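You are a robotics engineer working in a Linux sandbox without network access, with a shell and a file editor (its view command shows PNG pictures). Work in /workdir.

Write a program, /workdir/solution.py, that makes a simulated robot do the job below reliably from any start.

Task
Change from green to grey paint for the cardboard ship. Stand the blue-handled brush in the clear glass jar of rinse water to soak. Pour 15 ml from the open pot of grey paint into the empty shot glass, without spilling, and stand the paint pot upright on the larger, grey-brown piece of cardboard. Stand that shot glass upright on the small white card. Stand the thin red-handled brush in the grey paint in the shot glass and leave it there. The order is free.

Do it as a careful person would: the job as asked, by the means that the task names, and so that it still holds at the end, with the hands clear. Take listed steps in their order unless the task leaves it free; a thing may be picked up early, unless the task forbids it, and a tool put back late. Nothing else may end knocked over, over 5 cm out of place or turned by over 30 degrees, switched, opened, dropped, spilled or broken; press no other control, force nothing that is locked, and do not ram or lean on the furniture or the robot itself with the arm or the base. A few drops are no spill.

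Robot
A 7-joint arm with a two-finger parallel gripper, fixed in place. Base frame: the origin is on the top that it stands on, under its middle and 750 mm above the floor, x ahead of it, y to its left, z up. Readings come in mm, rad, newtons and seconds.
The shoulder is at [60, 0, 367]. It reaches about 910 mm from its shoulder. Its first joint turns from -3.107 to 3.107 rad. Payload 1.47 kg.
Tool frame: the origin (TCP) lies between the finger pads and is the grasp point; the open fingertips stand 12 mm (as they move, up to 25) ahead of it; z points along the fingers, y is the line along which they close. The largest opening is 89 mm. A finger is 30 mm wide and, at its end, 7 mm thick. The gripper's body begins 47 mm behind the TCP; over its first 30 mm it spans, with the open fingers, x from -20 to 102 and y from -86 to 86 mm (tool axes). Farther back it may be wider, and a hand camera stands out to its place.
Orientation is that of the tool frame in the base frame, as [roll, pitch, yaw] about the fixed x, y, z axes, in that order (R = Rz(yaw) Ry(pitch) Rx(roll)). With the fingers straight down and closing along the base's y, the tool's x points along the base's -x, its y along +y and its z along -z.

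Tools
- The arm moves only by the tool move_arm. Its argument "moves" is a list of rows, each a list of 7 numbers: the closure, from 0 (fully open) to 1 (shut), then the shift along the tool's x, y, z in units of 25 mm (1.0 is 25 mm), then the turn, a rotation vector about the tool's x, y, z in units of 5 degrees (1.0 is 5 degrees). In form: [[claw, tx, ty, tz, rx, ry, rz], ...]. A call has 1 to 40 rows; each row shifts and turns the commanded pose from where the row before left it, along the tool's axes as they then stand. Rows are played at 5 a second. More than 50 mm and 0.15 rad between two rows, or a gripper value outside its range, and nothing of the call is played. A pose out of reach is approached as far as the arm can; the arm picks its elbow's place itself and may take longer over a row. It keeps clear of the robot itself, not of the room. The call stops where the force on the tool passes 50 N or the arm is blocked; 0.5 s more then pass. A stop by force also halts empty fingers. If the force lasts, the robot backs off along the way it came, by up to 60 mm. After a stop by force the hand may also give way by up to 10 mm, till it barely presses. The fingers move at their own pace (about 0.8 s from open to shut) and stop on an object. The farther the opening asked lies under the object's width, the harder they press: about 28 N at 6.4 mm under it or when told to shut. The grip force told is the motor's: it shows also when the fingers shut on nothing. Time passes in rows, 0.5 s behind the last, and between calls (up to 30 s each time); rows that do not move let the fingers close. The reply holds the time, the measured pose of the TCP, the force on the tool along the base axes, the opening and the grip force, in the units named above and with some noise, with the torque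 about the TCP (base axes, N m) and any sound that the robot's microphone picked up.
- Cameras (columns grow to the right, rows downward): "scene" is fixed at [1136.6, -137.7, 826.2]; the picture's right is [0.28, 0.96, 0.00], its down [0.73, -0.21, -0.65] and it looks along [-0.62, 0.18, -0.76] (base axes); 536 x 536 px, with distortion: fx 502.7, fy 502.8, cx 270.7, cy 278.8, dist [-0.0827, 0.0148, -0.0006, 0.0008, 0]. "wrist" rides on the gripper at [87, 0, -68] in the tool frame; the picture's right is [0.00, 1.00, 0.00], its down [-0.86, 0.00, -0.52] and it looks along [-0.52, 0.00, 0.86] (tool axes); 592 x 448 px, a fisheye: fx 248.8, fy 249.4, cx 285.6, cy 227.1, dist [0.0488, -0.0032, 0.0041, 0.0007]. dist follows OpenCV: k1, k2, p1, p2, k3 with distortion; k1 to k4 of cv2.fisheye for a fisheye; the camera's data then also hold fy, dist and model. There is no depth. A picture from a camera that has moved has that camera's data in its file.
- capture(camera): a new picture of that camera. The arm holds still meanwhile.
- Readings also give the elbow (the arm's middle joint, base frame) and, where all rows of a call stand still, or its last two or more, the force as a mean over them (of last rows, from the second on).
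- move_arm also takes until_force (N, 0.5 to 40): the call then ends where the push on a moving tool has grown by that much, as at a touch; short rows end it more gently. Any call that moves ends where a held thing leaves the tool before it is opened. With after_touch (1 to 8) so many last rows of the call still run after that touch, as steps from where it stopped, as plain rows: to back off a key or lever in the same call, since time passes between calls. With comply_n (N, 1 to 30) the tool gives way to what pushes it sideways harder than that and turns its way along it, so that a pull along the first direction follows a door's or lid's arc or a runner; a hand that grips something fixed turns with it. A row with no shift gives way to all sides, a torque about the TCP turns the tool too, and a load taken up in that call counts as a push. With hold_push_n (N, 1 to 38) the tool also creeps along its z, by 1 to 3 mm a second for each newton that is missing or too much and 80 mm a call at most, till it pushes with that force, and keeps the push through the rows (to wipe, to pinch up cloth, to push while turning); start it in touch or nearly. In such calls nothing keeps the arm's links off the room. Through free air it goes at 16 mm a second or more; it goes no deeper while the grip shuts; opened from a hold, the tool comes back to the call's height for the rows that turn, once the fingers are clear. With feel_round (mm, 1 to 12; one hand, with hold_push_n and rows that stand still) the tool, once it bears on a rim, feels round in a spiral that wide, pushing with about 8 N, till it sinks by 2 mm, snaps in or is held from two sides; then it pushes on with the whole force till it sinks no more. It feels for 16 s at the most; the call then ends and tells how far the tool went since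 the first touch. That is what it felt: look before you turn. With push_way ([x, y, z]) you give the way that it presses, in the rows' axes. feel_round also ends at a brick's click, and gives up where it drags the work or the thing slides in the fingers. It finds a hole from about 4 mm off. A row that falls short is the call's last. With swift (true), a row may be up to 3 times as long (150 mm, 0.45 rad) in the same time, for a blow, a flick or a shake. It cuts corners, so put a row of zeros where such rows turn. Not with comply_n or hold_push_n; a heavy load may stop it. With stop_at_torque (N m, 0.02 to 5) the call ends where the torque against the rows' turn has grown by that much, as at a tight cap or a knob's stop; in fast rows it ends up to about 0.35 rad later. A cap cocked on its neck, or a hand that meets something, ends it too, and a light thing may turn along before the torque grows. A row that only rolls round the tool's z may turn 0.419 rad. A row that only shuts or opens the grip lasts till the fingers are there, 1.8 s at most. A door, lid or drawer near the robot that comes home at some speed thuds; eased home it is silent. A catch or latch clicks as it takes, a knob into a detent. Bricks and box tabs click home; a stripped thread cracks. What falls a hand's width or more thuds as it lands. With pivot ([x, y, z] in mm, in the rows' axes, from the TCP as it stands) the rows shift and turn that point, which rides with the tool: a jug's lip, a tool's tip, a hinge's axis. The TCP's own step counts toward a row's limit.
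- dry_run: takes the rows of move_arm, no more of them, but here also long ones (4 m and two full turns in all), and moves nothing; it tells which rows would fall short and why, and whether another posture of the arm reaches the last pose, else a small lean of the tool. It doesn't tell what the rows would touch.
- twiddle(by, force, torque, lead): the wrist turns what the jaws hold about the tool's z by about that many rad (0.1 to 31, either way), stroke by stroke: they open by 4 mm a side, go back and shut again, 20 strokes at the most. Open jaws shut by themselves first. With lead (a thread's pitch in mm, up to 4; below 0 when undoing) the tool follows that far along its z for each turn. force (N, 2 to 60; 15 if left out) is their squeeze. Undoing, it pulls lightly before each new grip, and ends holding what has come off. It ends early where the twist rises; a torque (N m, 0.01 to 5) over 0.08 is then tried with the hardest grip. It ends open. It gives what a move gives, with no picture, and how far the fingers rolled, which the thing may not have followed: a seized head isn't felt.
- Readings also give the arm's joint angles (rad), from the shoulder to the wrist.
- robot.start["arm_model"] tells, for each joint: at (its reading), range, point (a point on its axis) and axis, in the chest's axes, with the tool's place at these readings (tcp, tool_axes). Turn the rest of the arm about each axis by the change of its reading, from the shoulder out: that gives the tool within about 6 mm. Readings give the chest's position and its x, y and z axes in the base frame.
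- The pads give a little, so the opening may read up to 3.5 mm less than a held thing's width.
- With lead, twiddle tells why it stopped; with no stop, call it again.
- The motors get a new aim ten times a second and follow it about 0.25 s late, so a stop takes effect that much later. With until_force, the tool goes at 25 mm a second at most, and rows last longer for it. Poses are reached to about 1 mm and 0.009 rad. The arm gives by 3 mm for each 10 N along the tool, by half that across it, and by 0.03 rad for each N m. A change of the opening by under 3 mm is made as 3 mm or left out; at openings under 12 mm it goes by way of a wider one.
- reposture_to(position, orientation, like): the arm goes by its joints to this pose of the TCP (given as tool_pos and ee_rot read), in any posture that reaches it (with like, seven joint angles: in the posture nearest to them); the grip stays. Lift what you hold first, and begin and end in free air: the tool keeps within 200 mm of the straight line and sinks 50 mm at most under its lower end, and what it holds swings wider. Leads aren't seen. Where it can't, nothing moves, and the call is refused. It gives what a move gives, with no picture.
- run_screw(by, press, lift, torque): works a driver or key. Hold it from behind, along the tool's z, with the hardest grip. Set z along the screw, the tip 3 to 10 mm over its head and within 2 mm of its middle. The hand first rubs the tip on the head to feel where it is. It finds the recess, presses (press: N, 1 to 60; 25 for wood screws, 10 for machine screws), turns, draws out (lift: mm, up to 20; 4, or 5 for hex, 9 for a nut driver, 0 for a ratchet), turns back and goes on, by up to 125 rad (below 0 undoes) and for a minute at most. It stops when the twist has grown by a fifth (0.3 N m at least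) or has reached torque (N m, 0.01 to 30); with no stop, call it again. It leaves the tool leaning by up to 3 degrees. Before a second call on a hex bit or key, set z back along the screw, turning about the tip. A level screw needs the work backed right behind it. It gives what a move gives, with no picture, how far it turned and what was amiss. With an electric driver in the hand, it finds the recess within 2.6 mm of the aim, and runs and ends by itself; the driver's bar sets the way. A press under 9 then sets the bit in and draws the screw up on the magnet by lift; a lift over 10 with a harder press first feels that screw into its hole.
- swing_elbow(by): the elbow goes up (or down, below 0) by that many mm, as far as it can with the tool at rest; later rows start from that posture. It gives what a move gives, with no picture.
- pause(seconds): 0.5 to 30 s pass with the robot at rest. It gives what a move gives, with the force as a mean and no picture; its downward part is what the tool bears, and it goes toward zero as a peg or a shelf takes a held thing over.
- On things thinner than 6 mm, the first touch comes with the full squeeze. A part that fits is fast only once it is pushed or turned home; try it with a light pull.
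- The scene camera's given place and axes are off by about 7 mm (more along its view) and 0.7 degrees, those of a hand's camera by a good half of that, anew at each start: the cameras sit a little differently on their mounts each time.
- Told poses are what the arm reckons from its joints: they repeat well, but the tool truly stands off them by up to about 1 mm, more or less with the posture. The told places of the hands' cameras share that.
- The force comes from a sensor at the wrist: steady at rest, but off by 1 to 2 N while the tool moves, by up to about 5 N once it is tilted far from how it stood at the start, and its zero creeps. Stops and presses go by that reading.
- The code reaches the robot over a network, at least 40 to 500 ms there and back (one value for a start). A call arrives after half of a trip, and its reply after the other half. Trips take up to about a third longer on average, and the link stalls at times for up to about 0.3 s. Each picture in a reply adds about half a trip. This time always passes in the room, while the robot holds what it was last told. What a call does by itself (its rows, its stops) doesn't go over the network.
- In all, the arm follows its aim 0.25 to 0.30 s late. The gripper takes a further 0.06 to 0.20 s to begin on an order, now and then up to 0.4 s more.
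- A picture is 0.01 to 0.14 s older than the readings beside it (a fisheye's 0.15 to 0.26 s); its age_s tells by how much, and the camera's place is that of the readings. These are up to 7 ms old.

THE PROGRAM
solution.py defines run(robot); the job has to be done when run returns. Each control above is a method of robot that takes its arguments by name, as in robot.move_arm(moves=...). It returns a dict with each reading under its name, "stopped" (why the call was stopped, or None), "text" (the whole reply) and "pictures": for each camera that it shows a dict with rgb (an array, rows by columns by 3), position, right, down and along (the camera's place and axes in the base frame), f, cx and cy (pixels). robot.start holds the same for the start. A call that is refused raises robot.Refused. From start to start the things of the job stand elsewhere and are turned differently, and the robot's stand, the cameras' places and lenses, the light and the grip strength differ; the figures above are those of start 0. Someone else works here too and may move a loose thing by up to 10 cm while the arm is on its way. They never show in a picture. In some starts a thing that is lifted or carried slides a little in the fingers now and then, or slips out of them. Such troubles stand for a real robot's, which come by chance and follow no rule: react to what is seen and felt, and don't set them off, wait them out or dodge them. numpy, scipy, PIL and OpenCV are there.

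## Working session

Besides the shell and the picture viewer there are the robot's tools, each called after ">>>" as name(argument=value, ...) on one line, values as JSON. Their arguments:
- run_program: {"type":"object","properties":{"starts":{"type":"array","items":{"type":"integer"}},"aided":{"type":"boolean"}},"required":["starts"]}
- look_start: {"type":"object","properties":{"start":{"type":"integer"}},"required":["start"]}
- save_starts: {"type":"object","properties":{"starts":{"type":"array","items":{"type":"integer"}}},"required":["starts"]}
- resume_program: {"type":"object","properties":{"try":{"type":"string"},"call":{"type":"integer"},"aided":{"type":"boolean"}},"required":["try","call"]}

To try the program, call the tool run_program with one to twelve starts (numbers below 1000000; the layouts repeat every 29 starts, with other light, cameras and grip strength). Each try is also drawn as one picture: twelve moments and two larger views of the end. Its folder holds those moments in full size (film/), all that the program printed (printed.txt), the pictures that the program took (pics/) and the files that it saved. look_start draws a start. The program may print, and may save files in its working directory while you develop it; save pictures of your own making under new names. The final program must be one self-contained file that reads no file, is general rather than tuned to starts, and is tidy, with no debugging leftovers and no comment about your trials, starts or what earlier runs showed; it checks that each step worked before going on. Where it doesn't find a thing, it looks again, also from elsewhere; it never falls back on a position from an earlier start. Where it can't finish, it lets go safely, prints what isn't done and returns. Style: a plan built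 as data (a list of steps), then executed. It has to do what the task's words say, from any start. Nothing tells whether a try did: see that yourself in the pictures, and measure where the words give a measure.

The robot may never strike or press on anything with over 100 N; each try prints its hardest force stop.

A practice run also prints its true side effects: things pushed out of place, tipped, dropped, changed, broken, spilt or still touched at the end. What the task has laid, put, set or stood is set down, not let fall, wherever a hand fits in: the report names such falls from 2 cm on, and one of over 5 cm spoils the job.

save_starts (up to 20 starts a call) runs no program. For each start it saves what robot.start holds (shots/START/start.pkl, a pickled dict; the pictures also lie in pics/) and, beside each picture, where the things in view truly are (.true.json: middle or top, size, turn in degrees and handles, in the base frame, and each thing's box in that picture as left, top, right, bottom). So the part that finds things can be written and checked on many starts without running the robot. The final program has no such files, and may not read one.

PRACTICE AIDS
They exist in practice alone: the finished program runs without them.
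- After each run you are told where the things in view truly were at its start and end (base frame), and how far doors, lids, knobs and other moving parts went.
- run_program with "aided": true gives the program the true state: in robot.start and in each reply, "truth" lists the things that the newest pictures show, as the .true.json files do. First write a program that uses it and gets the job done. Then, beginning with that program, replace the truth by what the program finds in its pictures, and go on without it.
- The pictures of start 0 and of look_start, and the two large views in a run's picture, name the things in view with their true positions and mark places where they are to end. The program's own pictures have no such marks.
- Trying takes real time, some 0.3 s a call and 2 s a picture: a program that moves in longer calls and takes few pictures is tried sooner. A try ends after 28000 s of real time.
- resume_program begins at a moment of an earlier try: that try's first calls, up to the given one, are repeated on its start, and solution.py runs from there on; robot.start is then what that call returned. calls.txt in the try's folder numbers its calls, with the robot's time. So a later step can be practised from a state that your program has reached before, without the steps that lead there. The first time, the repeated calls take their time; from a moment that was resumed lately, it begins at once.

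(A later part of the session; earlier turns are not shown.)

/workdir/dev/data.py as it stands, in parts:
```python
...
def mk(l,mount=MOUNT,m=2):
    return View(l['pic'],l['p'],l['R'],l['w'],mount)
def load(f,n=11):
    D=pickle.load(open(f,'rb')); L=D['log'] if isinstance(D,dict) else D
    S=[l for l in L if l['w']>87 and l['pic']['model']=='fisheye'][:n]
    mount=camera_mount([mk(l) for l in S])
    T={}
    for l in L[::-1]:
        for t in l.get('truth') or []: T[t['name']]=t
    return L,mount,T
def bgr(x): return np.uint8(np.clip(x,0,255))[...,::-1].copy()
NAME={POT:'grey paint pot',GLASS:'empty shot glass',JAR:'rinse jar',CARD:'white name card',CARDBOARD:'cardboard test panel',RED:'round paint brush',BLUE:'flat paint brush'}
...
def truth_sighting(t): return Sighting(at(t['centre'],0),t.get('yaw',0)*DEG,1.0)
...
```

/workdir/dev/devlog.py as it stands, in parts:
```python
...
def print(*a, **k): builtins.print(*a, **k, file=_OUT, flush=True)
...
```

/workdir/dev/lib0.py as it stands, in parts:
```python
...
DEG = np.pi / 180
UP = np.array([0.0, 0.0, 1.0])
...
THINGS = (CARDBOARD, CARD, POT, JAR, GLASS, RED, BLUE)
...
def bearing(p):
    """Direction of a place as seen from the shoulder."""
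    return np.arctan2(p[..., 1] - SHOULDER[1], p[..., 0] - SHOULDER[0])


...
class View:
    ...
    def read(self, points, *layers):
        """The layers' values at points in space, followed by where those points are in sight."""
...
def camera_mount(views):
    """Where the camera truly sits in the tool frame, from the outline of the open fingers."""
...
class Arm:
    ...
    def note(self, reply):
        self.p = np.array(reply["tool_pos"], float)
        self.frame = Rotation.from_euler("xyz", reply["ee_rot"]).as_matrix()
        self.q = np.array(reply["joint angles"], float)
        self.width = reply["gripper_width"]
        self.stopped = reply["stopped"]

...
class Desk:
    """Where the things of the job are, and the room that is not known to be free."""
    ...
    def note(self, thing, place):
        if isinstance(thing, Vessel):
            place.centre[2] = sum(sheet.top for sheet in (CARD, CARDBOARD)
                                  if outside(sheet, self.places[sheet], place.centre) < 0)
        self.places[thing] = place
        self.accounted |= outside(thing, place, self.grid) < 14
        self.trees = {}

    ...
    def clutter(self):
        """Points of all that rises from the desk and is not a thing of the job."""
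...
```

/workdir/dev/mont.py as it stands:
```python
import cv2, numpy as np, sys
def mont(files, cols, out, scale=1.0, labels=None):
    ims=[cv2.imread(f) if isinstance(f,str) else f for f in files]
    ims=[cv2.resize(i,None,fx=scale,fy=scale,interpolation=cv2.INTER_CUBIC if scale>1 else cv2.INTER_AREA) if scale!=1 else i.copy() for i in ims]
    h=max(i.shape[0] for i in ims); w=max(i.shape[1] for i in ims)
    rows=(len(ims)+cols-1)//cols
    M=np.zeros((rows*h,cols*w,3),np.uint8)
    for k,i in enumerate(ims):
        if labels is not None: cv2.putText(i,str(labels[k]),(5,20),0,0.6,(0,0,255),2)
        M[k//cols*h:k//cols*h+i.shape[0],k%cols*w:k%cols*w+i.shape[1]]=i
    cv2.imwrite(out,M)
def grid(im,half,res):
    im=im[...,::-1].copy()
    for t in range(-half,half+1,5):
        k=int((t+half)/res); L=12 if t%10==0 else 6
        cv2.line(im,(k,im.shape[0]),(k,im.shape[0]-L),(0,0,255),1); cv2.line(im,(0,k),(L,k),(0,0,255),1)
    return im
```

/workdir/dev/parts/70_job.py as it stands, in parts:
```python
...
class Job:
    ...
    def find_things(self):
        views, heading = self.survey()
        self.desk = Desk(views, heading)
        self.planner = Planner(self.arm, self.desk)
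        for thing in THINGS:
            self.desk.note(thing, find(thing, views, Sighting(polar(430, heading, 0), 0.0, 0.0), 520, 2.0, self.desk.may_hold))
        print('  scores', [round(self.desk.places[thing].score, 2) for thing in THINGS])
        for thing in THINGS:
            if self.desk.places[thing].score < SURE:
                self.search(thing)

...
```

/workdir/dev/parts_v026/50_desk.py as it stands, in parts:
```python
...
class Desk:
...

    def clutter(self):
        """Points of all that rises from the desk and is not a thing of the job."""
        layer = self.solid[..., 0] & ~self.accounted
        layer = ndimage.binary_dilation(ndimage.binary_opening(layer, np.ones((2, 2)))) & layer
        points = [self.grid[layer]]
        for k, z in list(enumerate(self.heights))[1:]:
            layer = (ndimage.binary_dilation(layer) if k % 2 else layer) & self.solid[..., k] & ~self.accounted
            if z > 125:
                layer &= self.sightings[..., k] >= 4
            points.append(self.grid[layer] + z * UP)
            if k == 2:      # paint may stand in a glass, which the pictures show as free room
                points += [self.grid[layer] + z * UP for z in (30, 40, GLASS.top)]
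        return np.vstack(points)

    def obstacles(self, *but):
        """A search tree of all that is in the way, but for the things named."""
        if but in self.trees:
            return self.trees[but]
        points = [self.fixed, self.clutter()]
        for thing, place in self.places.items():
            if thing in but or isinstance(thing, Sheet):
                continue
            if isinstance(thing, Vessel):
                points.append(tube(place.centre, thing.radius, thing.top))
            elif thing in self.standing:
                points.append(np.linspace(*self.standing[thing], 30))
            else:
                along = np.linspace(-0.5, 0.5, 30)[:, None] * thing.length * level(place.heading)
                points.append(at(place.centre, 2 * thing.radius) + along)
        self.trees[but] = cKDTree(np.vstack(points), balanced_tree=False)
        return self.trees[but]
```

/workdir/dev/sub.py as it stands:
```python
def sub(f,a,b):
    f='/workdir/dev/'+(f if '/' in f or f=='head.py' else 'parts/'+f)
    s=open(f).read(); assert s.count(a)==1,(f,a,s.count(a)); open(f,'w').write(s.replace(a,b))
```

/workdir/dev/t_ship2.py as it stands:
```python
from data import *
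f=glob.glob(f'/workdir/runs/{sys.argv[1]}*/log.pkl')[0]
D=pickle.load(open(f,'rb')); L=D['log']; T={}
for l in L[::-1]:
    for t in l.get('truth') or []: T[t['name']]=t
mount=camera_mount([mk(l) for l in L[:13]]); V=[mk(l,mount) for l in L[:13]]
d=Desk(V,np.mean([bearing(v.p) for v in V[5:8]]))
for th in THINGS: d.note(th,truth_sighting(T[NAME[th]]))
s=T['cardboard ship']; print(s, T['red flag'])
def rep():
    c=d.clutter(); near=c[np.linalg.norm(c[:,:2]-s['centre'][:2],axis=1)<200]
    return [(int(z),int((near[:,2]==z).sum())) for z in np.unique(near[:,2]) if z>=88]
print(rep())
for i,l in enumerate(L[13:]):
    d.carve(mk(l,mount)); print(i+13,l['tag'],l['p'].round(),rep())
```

View /workdir/view/a.png

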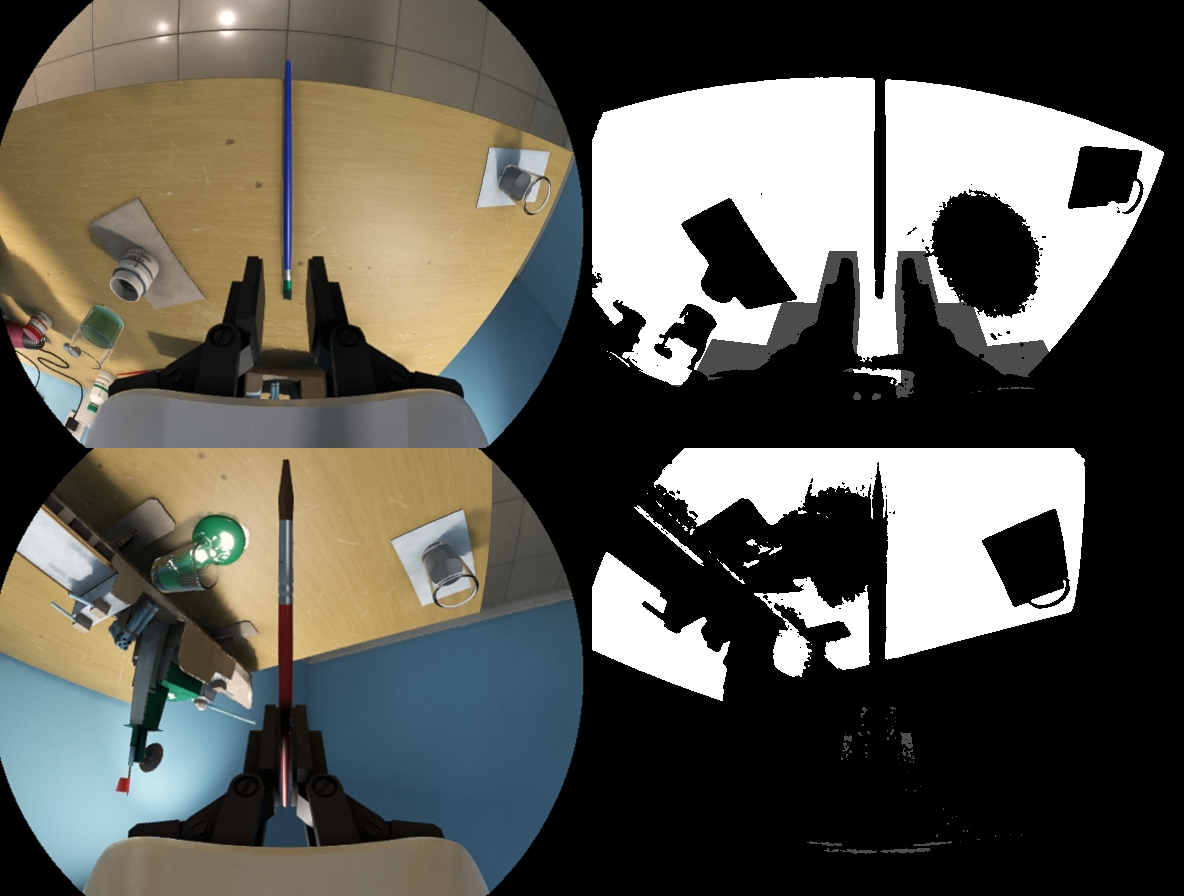

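```bash
cd /workdir/dev; cat > t_ship3.py <<'E'
from data import *
for r in sys.argv[1:]:
  for f in sorted(glob.glob(f'/workdir/runs/{r}*/log.pkl')):
    D=pickle.load(open(f,'rb')); L=D['log']; T={}
    for l in L[:13][::-1]:
        for t in l.get('truth') or []: T[t['name']]=t
    mount=camera_mount([mk(l) for l in L[:13]]); V=[mk(l,mount) for l in L[:13]]
    d=Desk(V,np.mean([bearing(v.p) for v in V[5:8]]))
    for th in THINGS: d.note(th,truth_sighting(T[NAME[th]]))
    c=d.clutter(); s=T['cardboard ship']; fl=T.get('red flag')
    o=c[:,:2]-s['centre'][:2]; a=s['yaw']*DEG
    on=(np.abs(o@[np.cos(a),np.sin(a)])<230)&(np.abs(o@[-np.sin(a),np.cos(a)])<90)
    near=c[on]; top=near[near[:,2].argmax()]
    off=c[~on]; 
    print(f.split('/')[-2],'top',top[2], 'dxy',np.linalg.norm(top[:2]-fl['centre'][:2]).round(), 'n>100',(near[:,2]>100).sum(),'n>135',(near[:,2]>135).sum(),'| off ship top',off[:,2].max(),(off[:,2]>100).sum(), off[off[:,2].argmax()].round(),flush=True)
print([(t['name'],t['foot_top_z']) for t in T.values()])
E
ls /workdir/runs | tr '\n' ' '; timeout 560 python3 t_ship3.py 031 026 025 024 023
```

```text
003_start0 004_start16 005_start16 006_start1 006_start8 007_start1 007_start8 008_start1 008_start11 008_start12 008_start18 008_start20 008_start22 008_start3 008_start9 009_start0 009_start10 009_start13 009_start14 009_start15 009_start2 009_start4 009_start5 009_start6 009_start7 009_start8 010_start8 011_start4 012_start4 013_start4 014_start4 015_start0 015_start1 015_start2 015_start3 015_start5 015_start6 016_start1 017_start1 018_start0 019_start0 020_start1 020_start10 020_start18 020_start22 020_start24 020_start26 021_start10 021_start12 021_start24 021_start26 021_start3 021_start8 022_start17 022_start19 022_start21 022_start23 022_start25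 022_start26 022_start27 022_start8 023_start11 023_start13 023_start14 023_start15 023_start16 023_start2 023_start20 023_start4 023_start5 023_start6 023_start7 023_start9 024_start0 024_start10 024_start11 024_start2 024_start24 024_start26 024_start28 024_start6 025_start30 025_start33 025_start36 025_start41 025_start44 025_start47 025_start50 025_start54 026_start29 026_start31 026_start32 026_start34 026_start35 026_start37 026_start38 026_start39 026_start40 026_start41 027_start40 028_start40 029_start31 030_start31 031_start31 031_start37 031_start40 031_start42 031_start43 031_start45 031_start46 031_start48 031_start49 031_start51 031_start31 top 184.0 dxy 5.0 n>100 421 n>135 103 | off ship top 224.0 9741 [ 491. -245.  224.]
031_start37 top 176.0 dxy 12.0 n>100 306 n>135 62 | off ship top 216.0 8906 [ 148. -523.  216.]
031_start40 top 184.0 dxy 12.0 n>100 591 n>135 130 | off ship top 216.0 9538 [ 190. -530.  216.]
031_start42 top 184.0 dxy 5.0 n>100 363 n>135 84 | off ship top 224.0 9567 [ 135. -521.  224.]
031_start43 top 168.0 dxy 16.0 n>100 359 n>135 73 | off ship top 200.0 7527 [ 410. -318.  200.]
031_start45 top 184.0 dxy 3.0 n>100 452 n>135 111 | off ship top 224.0 11006 [ 184. -514.  224.]
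031_start46 top 176.0 dxy 14.0 n>100 445 n>135 96 | off ship top 208.0 9845 [ 190. -533.  208.]
031_start48 top 168.0 dxy 12.0 n>100 248 n>135 42 | off ship top 216.0 7253 [ 155. -524.  216.]
031_start49 top 176.0 dxy 10.0 n>100 251 n>135 45 | off ship top 224.0 7599 [ 202. -425.  224.]
031_start51 top 176.0 dxy 11.0 n>100 462 n>135 101 | off ship top 224.0 9524 [ 512. -238.  224.]
026_start29 top 176.0 dxy 12.0 n>100 311 n>135 62 | off ship top 216.0 7979 [ 148. -516.  216.]
026_start31 top 184.0 dxy 5.0 n>100 436 n>135 110 | off ship top 224.0 9684 [ 498. -231.  224.]
026_start32 top 176.0 dxy 1.0 n>100 432 n>135 89 | off ship top 216.0 10654 [ 517. -186.  216.]
026_start34 top 184.0 dxy 27.0 n>100 447 n>135 88 | off ship top 216.0 8865 [ 554. -283.  216.]
026_start35 top 184.0 dxy 9.0 n>100 509 n>135 116 | off ship top 216.0 9025 [ 517. -253.  216.]
026_start37 top 176.0 dxy 12.0 n>100 296 n>135 59 | off ship top 216.0 8633 [ 155. -523.  216.]
026_start38 top 176.0 dxy 11.0 n>100 520 n>135 98 | off ship top 224.0 8157 [ 202. -425.  224.]
026_start39 top 184.0 dxy 3.0 n>100 408 n>135 99 | off ship top 192.0 7517 [ 198. -535.  192.]
026_start40 top 176.0 dxy 13.0 n>100 599 n>135 135 | off ship top 216.0 9625 [ 190. -530.  216.]
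026_start41 top 184.0 dxy 26.0 n>100 373 n>135 108 | off ship top 216.0 10430 [ 156. -527.  216.]
025_start30 top 184.0 dxy 18.0 n>100 358 n>135 86 | off ship top 224.0 8193 [ 529. -267.  224.]
025_start33 top 184.0 dxy 7.0 n>100 375 n>135 97 | off ship top 224.0 8993 [ 137. -515.  224.]
025_start36 top 184.0 dxy 6.0 n>100 347 n>135 87 | off ship top 224.0 9684 [ 512. -237.  224.]
025_start41 top 184.0 dxy 4.0 n>100 350 n>135 101 | off ship top 216.0 10372 [ 135. -520.  216.]
025_start44 top 176.0 dxy 6.0 n>100 312 n>135 70 | off ship top 216.0 8489 [ 512. -237.  216.]
025_start47 top 184.0 dxy 9.0 n>100 358 n>135 85 | off ship top 168.0 11360 [ -62. -438.  168.]
025_start50 top 176.0 dxy 10.0 n>100 434 n>135 107 | off ship top 208.0 8324 [ 183. -540.  208.]
025_start54 top 176.0 dxy 8.0 n>100 373 n>135 80 | off ship top 224.0 9836 [ 495. -281.  224.]
024_start0 top 176.0 dxy 25.0 n>100 335 n>135 67 | off ship top 216.0 7190 [ 161. -520.  216.]
024_start10 top 184.0 dxy 12.0 n>100 467 n>135 126 | off ship top 216.0 10024 [ 177. -535.  216.]
024_start11 top 184.0 dxy 11.0 n>100 516 n>135 121 | off ship top 184.0 7408 [ 212. -576.  184.]
024_start2 top 176.0 dxy 8.0 n>100 411 n>135 104 | off ship top 224.0 8781 [ 489. -257.  224.]
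024_start24 top 184.0 dxy 24.0 n>100 395 n>135 98 | off ship top 208.0 7434 [ 190. -537.  208.]
024_start26 top 184.0 dxy 25.0 n>100 375 n>135 96 | off ship top 200.0 8199 [ 413. -317.  200.]
024_start28 top 176.0 dxy 9.0 n>100 492 n>135 102 | off ship top 224.0 9356 [ 509. -264.  224.]
024_start6 top 176.0 dxy 10.0 n>100 448 n>135 96 | off ship top 224.0 10907 [ 521. -255.  224.]
023_start11 top 184.0 dxy 11.0 n>100 1002 n>135 237 | off ship top 224.0 10067 [ 226. -534.  224.]
023_start13 top 176.0 dxy 12.0 n>100 279 n>135 46 | off ship top 224.0 9319 [ 162. -516.  224.]
023_start14 top 184.0 dxy 26.0 n>100 320 n>135 87 | off ship top 224.0 9278 [ 489. -293.  224.]
023_start15 top 176.0 dxy 6.0 n>100 354 n>135 80 | off ship top 224.0 7954 [ 505. -244.  224.]
023_start16 top 184.0 dxy 24.0 n>100 420 n>135 118 | off ship top 208.0 10049 [ 169. -551.  208.]
023_start2 top 176.0 dxy 8.0 n>100 399 n>135 103 | off ship top 224.0 8864 [ 489. -258.  224.]
023_start20 top 184.0 dxy 25.0 n>100 338 n>135 75 | off ship top 224.0 8046 [ 201. -420.  224.]
023_start4 top 176.0 dxy 12.0 n>100 312 n>135 55 | off ship top 168.0 9853 [ 141. -544.  168.]
023_start5 top 176.0 dxy 7.0 n>100 301 n>135 67 | off ship top 160.0 8598 [ 457. -252.  160.]
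023_start6 top 176.0 dxy 8.0 n>100 470 n>135 114 | off ship top 224.0 11163 [ 524. -252.  224.]
023_start7 top 184.0 dxy 8.0 n>100 403 n>135 103 | off ship top 224.0 8109 [ 527. -255.  224.]
023_start9 top 176.0 dxy 5.0 n>100 336 n>135 64 | off ship top 224.0 10189 [ 156. -474.  224.]Traceback (most recent call last):
  File "/workdir/dev/t_ship3.py", line 16, in <module>
    print([(t['name'],t['foot_top_z']) for t in T.values()])
                      ~^^^^^^^^^^^^^^
KeyError: 'foot_top_z'
```

```bash
cd /workdir/dev; python3 - <<'E'
from sub import sub
s=open('parts/50_desk.py').read()
a=s.index('    def clutter(self):'); b=s.index('    def obstacles(self')
s=s[:a]+'''    def prune(self):
        """Frees the room that is no part of anything that rises from the desk, and the room of the things of the job."""
        self.solid &= ~self.accounted[..., None] & ((self.heights < 125) | (self.sightings >= 4))
        self.solid[..., 0] &= ndimage.binary_dilation(ndimage.binary_opening(self.solid[..., 0], np.ones((2, 2))))
        for k in range(1, len(self.heights)):
            below = self.solid[..., k - 1]
            self.solid[..., k] &= ndimage.binary_dilation(below) if k % 2 else below

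    def clutter(self):
        """Points of what else stands on the desk, with what pictures do not show: glass over paint, and the tips of masts."""
        cells = np.nonzero(self.solid & ~self.accounted[..., None])
        z = self.heights[cells[2]]
        points = self.grid[cells[:2]] + z[:, None] * UP
        glass, masts = points[z == 16], points[(z > 150) & (z < 190)]
        return np.vstack([points, masts + 40 * UP] + [glass + rise * UP for rise in (14, 24, 34)])

'''+s[b:]
open('parts/50_desk.py','w').write(s)
sub('70_job.py',"""        print('  scores',""","""        self.desk.prune()
        print('  scores',""")
E
sh mklib.sh
sed -i 's/^\(\s*\)for th in THINGS: d.note(th,truth_sighting(T\[NAME\[th\]\]))$/&\n\1d.prune()/' t_ship.py t_ship2.py t_ship3.py data.py t_map.py t_plan2.py; grep -n "prune\|\.note" t_*.py data.py | head -30; python3 t_ship2.py 031_start48 | sed -n '2p;$p'; cat t_plan2.py
```

```text
t_find.py:10:        d.note(th,s)
t_map.py:13:        for th in THINGS: d.note(th,truth_sighting(T[NAME[th]]))
t_map.py:14:        d.prune()
t_plan.py:18:    if spot is not pl[GLASS]: o+=' MOVE'; d.note(GLASS,spot)
t_plan.py:21:    d.note(POT,Sighting(pl[CARDBOARD].centre,0,1))
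t_plan.py:24:    d.note(GLASS,Sighting(pl[CARD].centre+at(w.choice[0,1:],2),0,1))
t_plan2.py:19:        for th in THINGS: d.note(th,truth_sighting(T[NAME[th]]))
t_plan2.py:20:        d.prune()
t_plan2.py:46:        g,s=take(GLASS,lambda g:P.place(g,spot)); o+=f' MOVE {np.linalg.norm(spot.centre-pl[GLASS].centre):.0f} {s} {go(P.place(g,spot),g)}'; d.note(GLASS,spot)
t_plan2.py:49:    d.note(POT,Sighting(pl[CARDBOARD].centre,0,1))
t_plan2.py:52:    d.note(GLASS,Sighting(pl[CARD].centre+at(w.choice[0,1:],2),0,1))
t_sheet2.py:14:        d.note(th,r); row.append(f'{r.score:.2f} ({r2.score:.2f}) e{e:.0f}/{a:.0f}')
t_ship.py:9:    for th in THINGS: d.note(th,truth_sighting(T[NAME[th]]))
t_ship.py:10:    d.prune()
t_ship2.py:8:for th in THINGS: d.note(th,truth_sighting(T[NAME[th]]))
t_ship2.py:9:d.prune()
t_ship3.py:9:    for th in THINGS: d.note(th,truth_sighting(T[NAME[th]]))
t_ship3.py:10:    d.prune()
data.py:27:    for th in THINGS: d.note(th,truth_sighting(T[NAME[th]]))
data.py:28:    d.prune()
[(88, 167), (96, 122), (104, 93), (112, 54), (120, 38), (128, 21), (136, 18), (144, 12), (152, 7), (160, 3), (168, 2), (192, 7), (200, 3), (208, 2)]
46 look/need_standing [810. 115. 141.] [(88, 8), (96, 13), (104, 53), (112, 41), (120, 23), (128, 17), (136, 16), (144, 12), (152, 7), (160, 3), (168, 2), (192, 7), (200, 3), (208, 2)]
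from data import *
import lib0, os, io, contextlib
def desc(g): 
    f=g.axes.T; return ("F" if g.axes[0,2]<0 else "")+f"p{abs(np.arcsin(-f[2,2])/DEG):.0f}h{-(g.axes.T@g.foot)[2]:.0f}"
def layouts():
    M={}
    for f in sorted(glob.glob('/workdir/runs/0[123]*/log.pkl')):
        if int(f.split('runs/')[1][:3])>=20: M[int(f.split('start')[1].split('/')[0])%29]=f
    return [M[k] for k in sorted(M)]
def getdesk(f):
    c=f.replace('log.pkl','desk2.pkl')
    if not os.path.exists(c):
        D=pickle.load(open(f,'rb'))
        n=[i for i,l in enumerate(D['log']) if 'look_from' not in l['tag']][0]; L=D['log'][:n][-13:]
        mount=camera_mount([mk(l) for l in L]); V=[mk(l,mount) for l in L]
        d=Desk(V,np.mean([bearing(v.p) for v in V[5:8]])); T={}
        for l in L[::-1]:
            for t in l.get('truth') or []: T[t['name']]=t
        for th in THINGS: d.note(th,truth_sighting(T[NAME[th]]))
        d.prune()
        S=D['start']; S.pop('pictures'); pickle.dump((d,S),open(c,'wb'))
    d,S=pickle.load(open(c,'rb'))
    d.places={next(t for t in THINGS if t.name==k.name):v for k,v in d.places.items()}; d.trees={}
    return d,S
if __name__=='__main__':
  for f in layouts()[int(sys.argv[1])::int(sys.argv[2])]:
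    t0=time.time(); d,S=getdesk(f)
    class R: start=S
    A=Arm(R); P=Planner(A,d); pl=d.places
    def put(q): A.q=q; A.p,A.frame=[v[0] for v in A.chain.forward(q[None])[:2]]
    def go(w,g=None):
        A.width=2*g.thing.radius if g else 80
        b=io.StringIO()
        with contextlib.redirect_stdout(b): P.route(w,g)
        put(w.q); r=int(b.getvalue().split()[2]); return f"{w.cost:.0f}"+(f"g{w.gap:.0f}" if w.gap<12 else "")+(f"r{r}" if r>25 else "")
    def down(pose):
        q=A.q[None]
        for _ in range(2): q,_m=A.chain.solve(pose[0][None],pose[1][None],q)
        put(q[0])
    def take(th,*uses):
        g,c=P.grip(th,*uses); w=P.pick(g); s=desc(g)+' '+go(w); p,fr=only(pick_ways(g,pl[th],w.choice))[-1]; down((p+25*UP,fr)); return g,s
    o=f.split('start')[1].split('/')[0]
    here=P.pour(grips(POT)[1],pl[GLASS]); o+=f" stay {here.cost:.0f}"
    spot=P.pouring_place(grips(POT)[1])
    if spot is not pl[GLASS]:
        g,s=take(GLASS,lambda g:P.place(g,spot)); o+=f' MOVE {np.linalg.norm(spot.centre-pl[GLASS].centre):.0f} {s} {go(P.place(g,spot),g)}'; d.note(GLASS,spot)
    g,s=take(POT,lambda g:P.pour(g,pl[GLASS]),lambda g:P.place(g,pl[CARDBOARD],CARDBOARD))
    o+=f" |POT {s} {go(P.pour(g,pl[GLASS]),g)} {go(P.place(g,pl[CARDBOARD],CARDBOARD),g)}"
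    d.note(POT,Sighting(pl[CARDBOARD].centre,0,1))
    g,s=take(GLASS,lambda g:P.place(g,pl[CARD],CARD)); w=P.place(g,pl[CARD],CARD)
    o+=f" |GL {s} {go(w,g)}"
    d.note(GLASS,Sighting(pl[CARD].centre+at(w.choice[0,1:],2),0,1))
    for b,v in ((BLUE,JAR),(RED,GLASS)):
        g,s=take(b,lambda g:P.stand(g,v)); A.width=6; out=P.way_out(g); dist=np.linalg.norm(out-A.p); down((out,A.frame)); w=P.stand(g,v)
        o+=f" |{b.name[:3]} {s} "+(f"OUT{dist:.0f} " if dist else "")+f"L{wrap(w.choice[0,1]-w.choice[0,0])/DEG:.0f} {go(w,g)}"
        d.stand(b,resting(b,v,pl[v],w.choice[0,1]))
    print(o,f'{time.time()-t0:.0f}s',flush=True)
```

```bash
cd /workdir/runs; grep -n "seat\|slid\|^stand\|^pour\|touch\|grip" 031_start40/dev.txt | sed -n '/blue brush in/,$p' | cut -c1-170; echo; grep -n "seat\|slid\|^stand\|^pour\|touch\|grip" 031_start46/dev.txt | sed -n '/blue brush in/,$p' | cut -c1-170
```

```text
68:stand the blue brush in the rinse jar
71:  touch True [ 0.2 -0.1  1.6] 22.5
72:  grip 7.5 [0.3 0.9 0.9] inhand [-2.3 -0.2  0.8] tilt 1 vs 0 4
73:  seat [-1.4 -1.2 -1.5] 0.23 7.5 inhand [-0.6  0.3  0.9] tilt 1 vs 0
81:  touch True [0.6 0.4 1.6] 22.0
82:  grip 7.5 [-1.  -0.7  0.9] inhand [-0.9 -0.2  0.9] tilt 1 vs 0 0
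83:  seat [-13.7   0.    9.7] 0.24 7.5 inhand [13.5 -0.6  1.1] tilt 3 vs 4
84:  the blue brush has slid in the fingers
86:  touch True [ 0.8 -0.   0.9] inhand [13.4  0.2  0. ] tilt 3 vs 4
89:  touch True [0.3 0.  1.6] 21.5
90:  grip 7.5 [-0.2 -0.5  1.2] inhand [-1.  -0.3  1.2] tilt 2 vs 0 0
91:  seat [-13.7   0.    9.7] 0.24 7.5 inhand [12.5 -0.2  1.2] tilt 2 vs 4
92:  the blue brush has slid in the fingers
94:  touch True [ 0.7 -0.3  1. ] inhand [12.7 -0.2  0.1] tilt 2 vs 4
97:  touch True [0.4 0.1 1.7] 21.5
98:  grip 7.2 [-0.8 -0.2  0.8] inhand [-0.6 -0.   1. ] tilt 1 vs 0 28
99:  seat [-12.8   0.    9.2] 0.23 7.2 inhand [13.2  0.2 -3.2] tilt 2 vs 3
101:  seat [-12.4  -1.2  10.9] 0.21 7.2 inhand [13.8  0.1 -2.1] tilt 75 vs 78
103:  the blue brush has slid in the fingers
105:  touch True [0.8 0.2 1. ] inhand [12.2  0.3 -2.3] tilt 4 vs 3
108:  touch True [ 0.3 -0.3  1.6] 22.5
109:  grip 7.2 [-0.1  0.2  1. ] inhand [-0.4 -0.6  1.1] tilt 2 vs 0 28
110:  seat [-12.8   0.    9.5] 0.23 7.2 inhand [13.6 -0.  -2.3] tilt 2 vs 3
112:  seat [-12.4   0.   10.9] 0.21 7.2 inhand [10.9  0.7 -1.5] tilt 76 vs 79
114:  the blue brush has slid in the fingers
116:  touch True [0.9 0.7 1.6] inhand [ 9.3 -0.4 -1.1] tilt 5 vs 3
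119:  touch True [ 0.  -0.3  1.8] 22.0
120:  grip 7.5 [-0.5  0.8  1.1] inhand [-1.9  0.2  1.1] tilt 1 vs 0 0
121:  seat [-10.7  -1.2   0. ] 0.24 7.5 inhand [ 9.1 -0.5  1.9] tilt 6 vs 0
123:  seat [-10.7   0.    0. ] 0.24 7.5 inhand [7.2 0.1 2.7] tilt 73 vs 78
125:  seat [-10.   0.   0.] 0.23 7.5 inhand [ 6.4 -0.   2.5] tilt 73 vs 78
126:  touch True [ 0.6 -0.2 -8.8] inhand [6.9 0.2 3.2] tilt 73 vs 78
127:  touch [ -0.7   1.4 -10.1] inhand [7.  0.4 3. ] tilt 60 vs 65
129:stand the red brush in the shot glass
132:  touch True [ 0.1 -0.5  0.2] 20.5
133:  grip 6.0 [-0.3  0.8 -0.1] inhand [-2.   0.5 -0.1] tilt 1 vs 0 0
134:  seat [ 0.7  0.  -2.4] 0.22 6.0 inhand [-2.2  0.2  0.4] tilt 0 vs 2
136:  seat [ 0.   0.9 -1.2] 0.23 6.0 inhand [-1.5 -0.7 -0.1] tilt 80 vs 79
138:  seat [ 0.   0.9 -1.2] 0.24 6.0 inhand [-1.  -0.5  0.5] tilt 82 vs 78
139:  touch True [0.7 0.1 0.7] inhand [-1.7  0.3 -0.2] tilt 81 vs 78
140:  touch [-0.7  0.3  0.5] inhand [-1.2 -0.4 -0.4] tilt 68 vs 60

53:stand the blue brush in the rinse jar
56:  touch True [ 0.4  0.4 -0. ] 21.9
57:  grip 7.6 [ 0.1 -0.1 -0.3] inhand [ 0.1 -0.4 -0.3] tilt 1 vs 0 0
58:  seat [-16.4   0.    9.9] 0.24 7.6 inhand [16.9  0.2 -1. ] tilt 3 vs 4
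59:  the blue brush has slid in the fingers
61:  touch True [ 0.7  0.5 -0.1] inhand [17.1 -0.7 -1.2] tilt 3 vs 4
64:  touch True [ 0.3 -0.   0.2] 21.3
65:  grip 7.6 [ 0.3  1.2 -0.1] inhand [-1.  -0.6 -0.1] tilt 0 vs 0 0
66:  seat [-16.4   0.    9.9] 0.24 7.6 inhand [16.1 -0.4 -1.1] tilt 0 vs 4
67:  the blue brush has slid in the fingers
69:  touch True [ 0.8  0.3 -0. ] inhand [16.1 -0.4 -1.1] tilt 0 vs 4
72:  touch True [1.  0.1 0.1] 21.6
73:  grip 7.3 [-0.8  0.5  0.1] inhand [0.6 0.  0.1] tilt 0 vs 0 14
74:  seat [ 2.8  0.  -5.3] 0.24 7.3 inhand [-1.3 -0.1  0.3] tilt 0 vs 2
76:  seat [ 2.8 -2.7 -3.7] 0.2 7.3 inhand [-1.6 -0.6  0.7] tilt 79 vs 78
78:  seat [ 2.8 -1.3 -3.7] 0.2 7.3 inhand [-2.7  0.7  1.5] tilt 79 vs 78
79:  touch True [0.2 0.5 2.3] inhand [-1.8 -0.5  1.1] tilt 79 vs 78
80:  touch [-0.1 -0.5  2.4] inhand [-2.  -0.1  1.5] tilt 65 vs 65
82:stand the red brush in the shot glass
85:  touch True [ 0.1 -0.3  0.2] 19.7
86:  grip 5.9 [-0.4  0.4 -0.2] inhand [-3.6  0.2 -0.2] tilt 1 vs 0 0
87:  seat [-2.   0.  -2.3] 0.24 5.9 inhand [-2.4 -0.  -0. ] tilt 1 vs 1
89:  seat [ 4.   0.  32.5] 0.2 5.7 inhand [-2.6 -0.5  4.9] tilt 96 vs 82
91:  the red brush has slid in the fingers
94:  touch True [ 0.  -0.1  8.2] inhand [-3.7  4.6  5.8] tilt 135 vs 19
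100:  touch True [ 0.5 -0.5 -0. ] 20.0
101:  grip 5.9 [-1.3  0.6 -0.2] inhand [-3.8  0.1 -0.2] tilt 135 vs 0 0
102:  seat [-2.   0.  -2.3] 0.24 5.9 inhand [-2.4 -0.1 -0.1] tilt 135 vs 1
104:  seat [-4.7 -0.9 -1.1] 0.22 5.9 inhand [-0.5 -0.1  0.5] tilt 98 vs 79
106:  seat [-4.7 -0.9 -2.4] 0.23 5.9 inhand [-1.2 -0.8  0.8] tilt 98 vs 77
107:  touch True [ 0.8 -0.4  1.7] inhand [-1.5 -0.6  0.7] tilt 98 vs 78
108:  touch [0.1 0.5 2.2] inhand [-2.3 -0.   0.8] tilt 110 vs 60
```

```bash
cd /workdir/dev; cat > t_v2.py <<'E'
from data import *
f=glob.glob(f'/workdir/runs/{sys.argv[1]}*/log.pkl')[0]
D=pickle.load(open(f,'rb')); L=D['log']
for i,l in enumerate(L):
    if i>12 and l['w']<9: print(i,l['tag'],l['w'])
E
python3 t_v2.py 031_start40; python3 t_v2.py 031_start46
```

```text
39 look/take 7.5
42 look/take 7.5
44 look/take 7.5
46 look/take 7.2
47 look/come_to 7.2
49 look/take 7.2
50 look/come_to 7.2
52 look/take 7.5
53 look/come_to 7.5
54 look/stand_in 7.5
57 look/take 6.0
58 look/come_to 6.0
59 look/stand_in 6.0
32 look/take 7.6
34 look/take 7.6
36 look/take 7.3
37 look/come_to 7.3
38 look/stand_in 7.3
41 look/take 5.9
42 look/come_to 5.7
45 look/take 5.9
46 look/come_to 5.9
47 look/stand_in 5.9
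```

```bash
cd /workdir/dev; cat > t_v3.py <<'E'
from data import *
ims=[]
for r,idx in (('031_start40',(39,42,47,54)),('031_start46',(32,36,37))):
    L=pickle.load(open(f'/workdir/runs/{r}/log.pkl','rb'))['log']
    for i in idx:
        rgb=np.asarray(L[i]['pic']['rgb']); ims.append(cv2.resize(bgr(rgb[:400,250:330]),None,fx=2.4,fy=2.4,interpolation=cv2.INTER_CUBIC))
cv2.imwrite('/workdir/view/a.png',np.hstack(ims))
E
python3 t_v3.py
```

```text
(no output)
```

View /workdir/view/a.png

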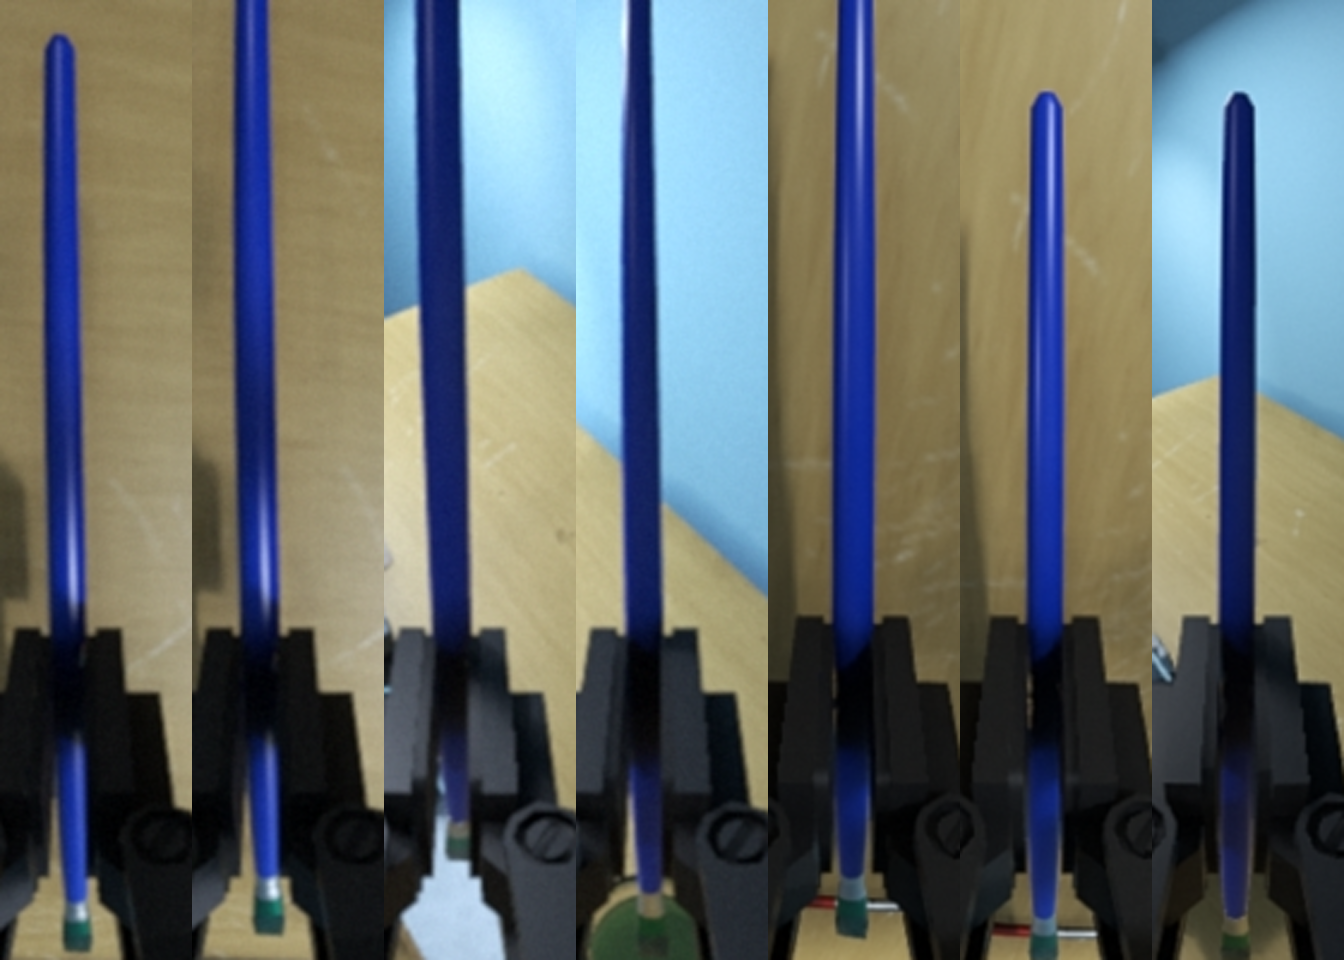

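```bash
cd /workdir/runs; for d in 025* 026* 031*; do echo "$d $(sed -n '/blue brush in/,/red brush in/p' $d/dev.txt | grep -m2 'grip\|seat' | sed 's/inhand//; s/tilt.*vs [0-9]*//' | tr '\n' ' ')  || $(sed -n '/red brush in/,$p' $d/dev.txt | grep -m2 'grip\|seat' | sed 's/inhand//; s/tilt.*vs [0-9]*//; s/grip.*\]//' | tr '\n' ' ')"; done | tr -s ' '
```

```text
025_start30 grip 7.3 [-0.2 -0.7 0.6] [-2. 1.8 0.6] 0 seat [ 1.4 0. -4.8] 0.24 7.3 [-2.9 1.1 1.5] || 0 seat [ 2.2 -0.9 -5.6] 0.25 5.9 [-3.8 0.6 0.3] 
025_start33 grip 7.2 [-0.2 0. -0.7] [-2. -0.7 -0.7] 0 seat [ 2.9 1.2 -6.5] 0.22 7.2 [-4.7 -0.3 0.8] || 0 seat [-53.2 2.7 -21.5] 0.08 3.6 [-83. 0. -1.2] 
025_start36 grip 7.2 [ 0.2 0.1 -0.1] [-1.9 -0.3 -0.1] 0 seat [ 0.8 0. -4.9] 0.25 7.2 [-3.3 -0.1 0.5] || 0 0 
025_start41 grip 7.1 [ 0. -1.4 -0.1] [-2.4 0.2 -0.1] 0 seat [ 1.6 2.4 -6.5] 0.24 7.1 [-4.1 -0.7 0.8] || 3 3 
025_start44 grip 7.0 [-1. -0.6 0.4] [0.1 0. 0.5] 0 seat [ 2.8 0. -4.8] 0.24 7.0 [-3.5 0.3 1.1] || 0 seat [-0.6 0.9 -3.5] 0.25 5.9 [-2.4 -0.1 0.1] 
025_start47 grip 7.0 [ 0. -0.4 0.2] [-3.2 -0.1 0.2] 0 seat [-0.7 0. -3.2] 0.24 7.0 [-2.2 0.2 1.2] || 30 30 
025_start50 grip 7.1 [-0.2 0.8 1.3] [ 0.6 -1.4 1.3] 0 seat [ 4.3 1.2 -6.4] 0.25 7.1 [-2.8 -1.4 2. ] || 0 seat [ 2.2 0. -5.6] 0.25 6.0 [-2.3 0.8 0.8] 
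025_start54 grip 7.0 [ 0.9 -1.1 -0.1] [-0.9 -0.2 -0.1] 0 seat [ 1.5 0. -8. ] 0.24 7.0 [-2.3 0.2 0.7] || 3 seat [ 0.7 -1. -2.5] 0.23 5.9 [-1.6 0. 0.5] 
026_start29 grip 7.2 [-0.1 -0.2 0.2] [1.7 0.1 0.2] 4 seat [ 2.1 1.2 -4.8] 0.24 7.2 [-0.6 -0.1 1.3] || 0 seat [ 2.9 0.8 -5.8] 0.26 6.0 [-2.1 -0.5 0.7] 
026_start31 grip 0.0 [-0.5 -0.8 -0.5] [26.6 74.3 -0.7] 4 grip 7.0 [0.4 0.4 0.1] [-1.9 0.7 0.1] 4 || 0 seat [-2. -0.9 -2.5] 0.24 5.9 [-2.5 0.4 0.1] 
026_start32 grip 6.1 [-0.1 0.1 1.6] [-48.9 0.1 1.6] 4 seat [-47.9 1.6 -4.3] 0.21 6.1 [-0.9 -1. 3.4] || 13 seat [ 2. 0. -2.9] 0.22 5.6 [-2. 1.2 1.7] 
026_start34 grip 7.2 [-0.2 -1. -0.3] [ 0.6 -0.5 -0.3] 4 seat [ 2.8 0. -4.8] 0.23 7.2 [-1.7 0. 0.2] || 0 seat [ 2.6 0. 19.5] 0.23 5.6 [-1.9 0.9 2.9] 
026_start35 grip 7.1 [ 0.3 -0.4 -0.4] [-1.4 0.6 -0.4] 4 seat [ 0.7 0. -4.9] 0.23 7.1 [-1.4 0.4 0.4] || 0 seat [ 1.4 0. -4.5] 0.25 6.1 [-1.9 -0.2 -0.4] 
026_start37 grip 7.0 [-0.5 -0.4 -0.6] [-4.5 0.1 -0.6] 4 seat [ 0.1 2.4 -4.9] 0.24 7.0 [-3.8 0.2 0.1] || 37 seat [-0.5 -1. -2.5] 0.23 5.8 [-1.5 0. 0.9] 
026_start38 grip 7.2 [-0.6 0.3 -0. ] [-0.7 0.3 0. ] 4 seat [ 0.6 0. -3.2] 0.25 7.2 [-1.2 0.6 0.2] || 0 seat [-0.7 0. -1.1] 0.24 6.0 [-1.9 0. 0.4] 
026_start39 grip 0.0 [-0.4 0.3 -0.4] [-49.5 -24.8 -0.6] 4 grip 7.0 [-0.7 -0.5 0.5] [-2.3 -0.2 0.5] 14 || 24 seat [ 1.3 -2.1 -4.3] 0.26 5.9 [-1.5 -0.2 1. ] 
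026_start40 grip 7.5 [-0.6 0.7 1. ] [-0.5 0.3 1. ] 4 seat [ 1.3 0. -3.1] 0.24 7.5 [-1.2 0.6 0.9] || 
026_start41 grip 7.6 [ 0.4 -0.3 0.1] [-0.8 -0.3 0.1] 0 seat [-15.7 0. 9.8] 0.24 7.6 [15.6 0.3 -1.1] || 40 seat [ 2.1 1.3 -5.2] 0.2 4.8 [-2.3 -0.1 1.9] 
031_start31 grip 0.0 [-0.4 -0.9 -0.7] [-45.9 37.7 -0.8] 4 grip 7.0 [ 0.1 -0.2 0.2] [-2.8 0.6 0.2] 4 || 0 seat [-2. -0.9 -2.3] 0.25 5.9 [-2.9 0.3 0.3] 
031_start37 grip 7.0 [ 0.2 -0.5 -0.4] [-3.4 -0.2 -0.4] 4 seat [ 0.1 0. -4.9] 0.24 7.0 [-3.6 0.4 0.4] || 37 seat [-2. 0. -3.7] 0.23 5.1 [-1.8 0.6 0.7] 
031_start40 grip 7.5 [0.3 0.9 0.9] [-2.3 -0.2 0.8] 4 seat [-1.4 -1.2 -1.5] 0.23 7.5 [-0.6 0.3 0.9] || 0 seat [ 0.7 0. -2.4] 0.22 6.0 [-2.2 0.2 0.4] 
031_start42 grip 7.1 [-0.2 -0.5 0.5] [0. 0.5 0.5] 4 seat [ 2.9 -1.2 -6.5] 0.25 7.1 [-2.9 0. 0.7] || 24 seat [-1.4 0. -3.7] 0.24 6.1 [-1.7 0.4 0.1] 
031_start43 grip 7.1 [-0. -0.9 -0.2] [-1.7 0.1 -0.2] 4 seat [-0.7 0. -3.2] 0.23 7.1 [-1.4 0.1 0.8] || 0 seat [-0.6 0. -3.5] 0.26 6.1 [-2.4 0.9 0.1] 
031_start45 grip 0.0 [-0.8 0.3 -0.3] [-25. 55.6 -0.2] 0 grip 7.2 [0.2 1.1 0.1] [0.5 0.2 0.1] 4 || 0 seat [ 0. 0.9 -2.3] 0.25 6.0 [-1.1 -0.2 0.6] 
031_start46 grip 7.6 [ 0.1 -0.1 -0.3] [ 0.1 -0.4 -0.3] 0 seat [-16.4 0. 9.9] 0.24 7.6 [16.9 0.2 -1. ] || 0 seat [-2. 0. -2.3] 0.24 5.9 [-2.4 -0. -0. ] 
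031_start48 grip 0.0 [ 0.2 -0.1 -0.5] [-31.9 -46. -0.5] 4 grip 7.0 [-0.2 0.5 0.1] [-0.7 0.3 0.1] 4 || 33 seat [2. 1. 0.] 0.23 6.1 [ 0.6 -0.2 0.3] 
031_start49 grip 7.6 [-0.3 0.4 0.8] [-2.7 -0. 0.8] 4 seat [-0.6 0. -1.7] 0.23 7.6 [-1.6 0.3 1.5] || 3 seat [-1.4 0. -2.6] 0.23 6.0 [-1.8 -0.4 0.3] 
031_start51 grip 7.0 [ 1. -0.1 -0. ] [2.4 0.6 0. ] 4 seat [ 4.9 -1.2 -6.4] 0.24 7.0 [-2.7 0.8 0.9] || 40 seat [ 0. 0. -3.4] 0.19 4.8 [-2.1 0.2 0.8] 
```

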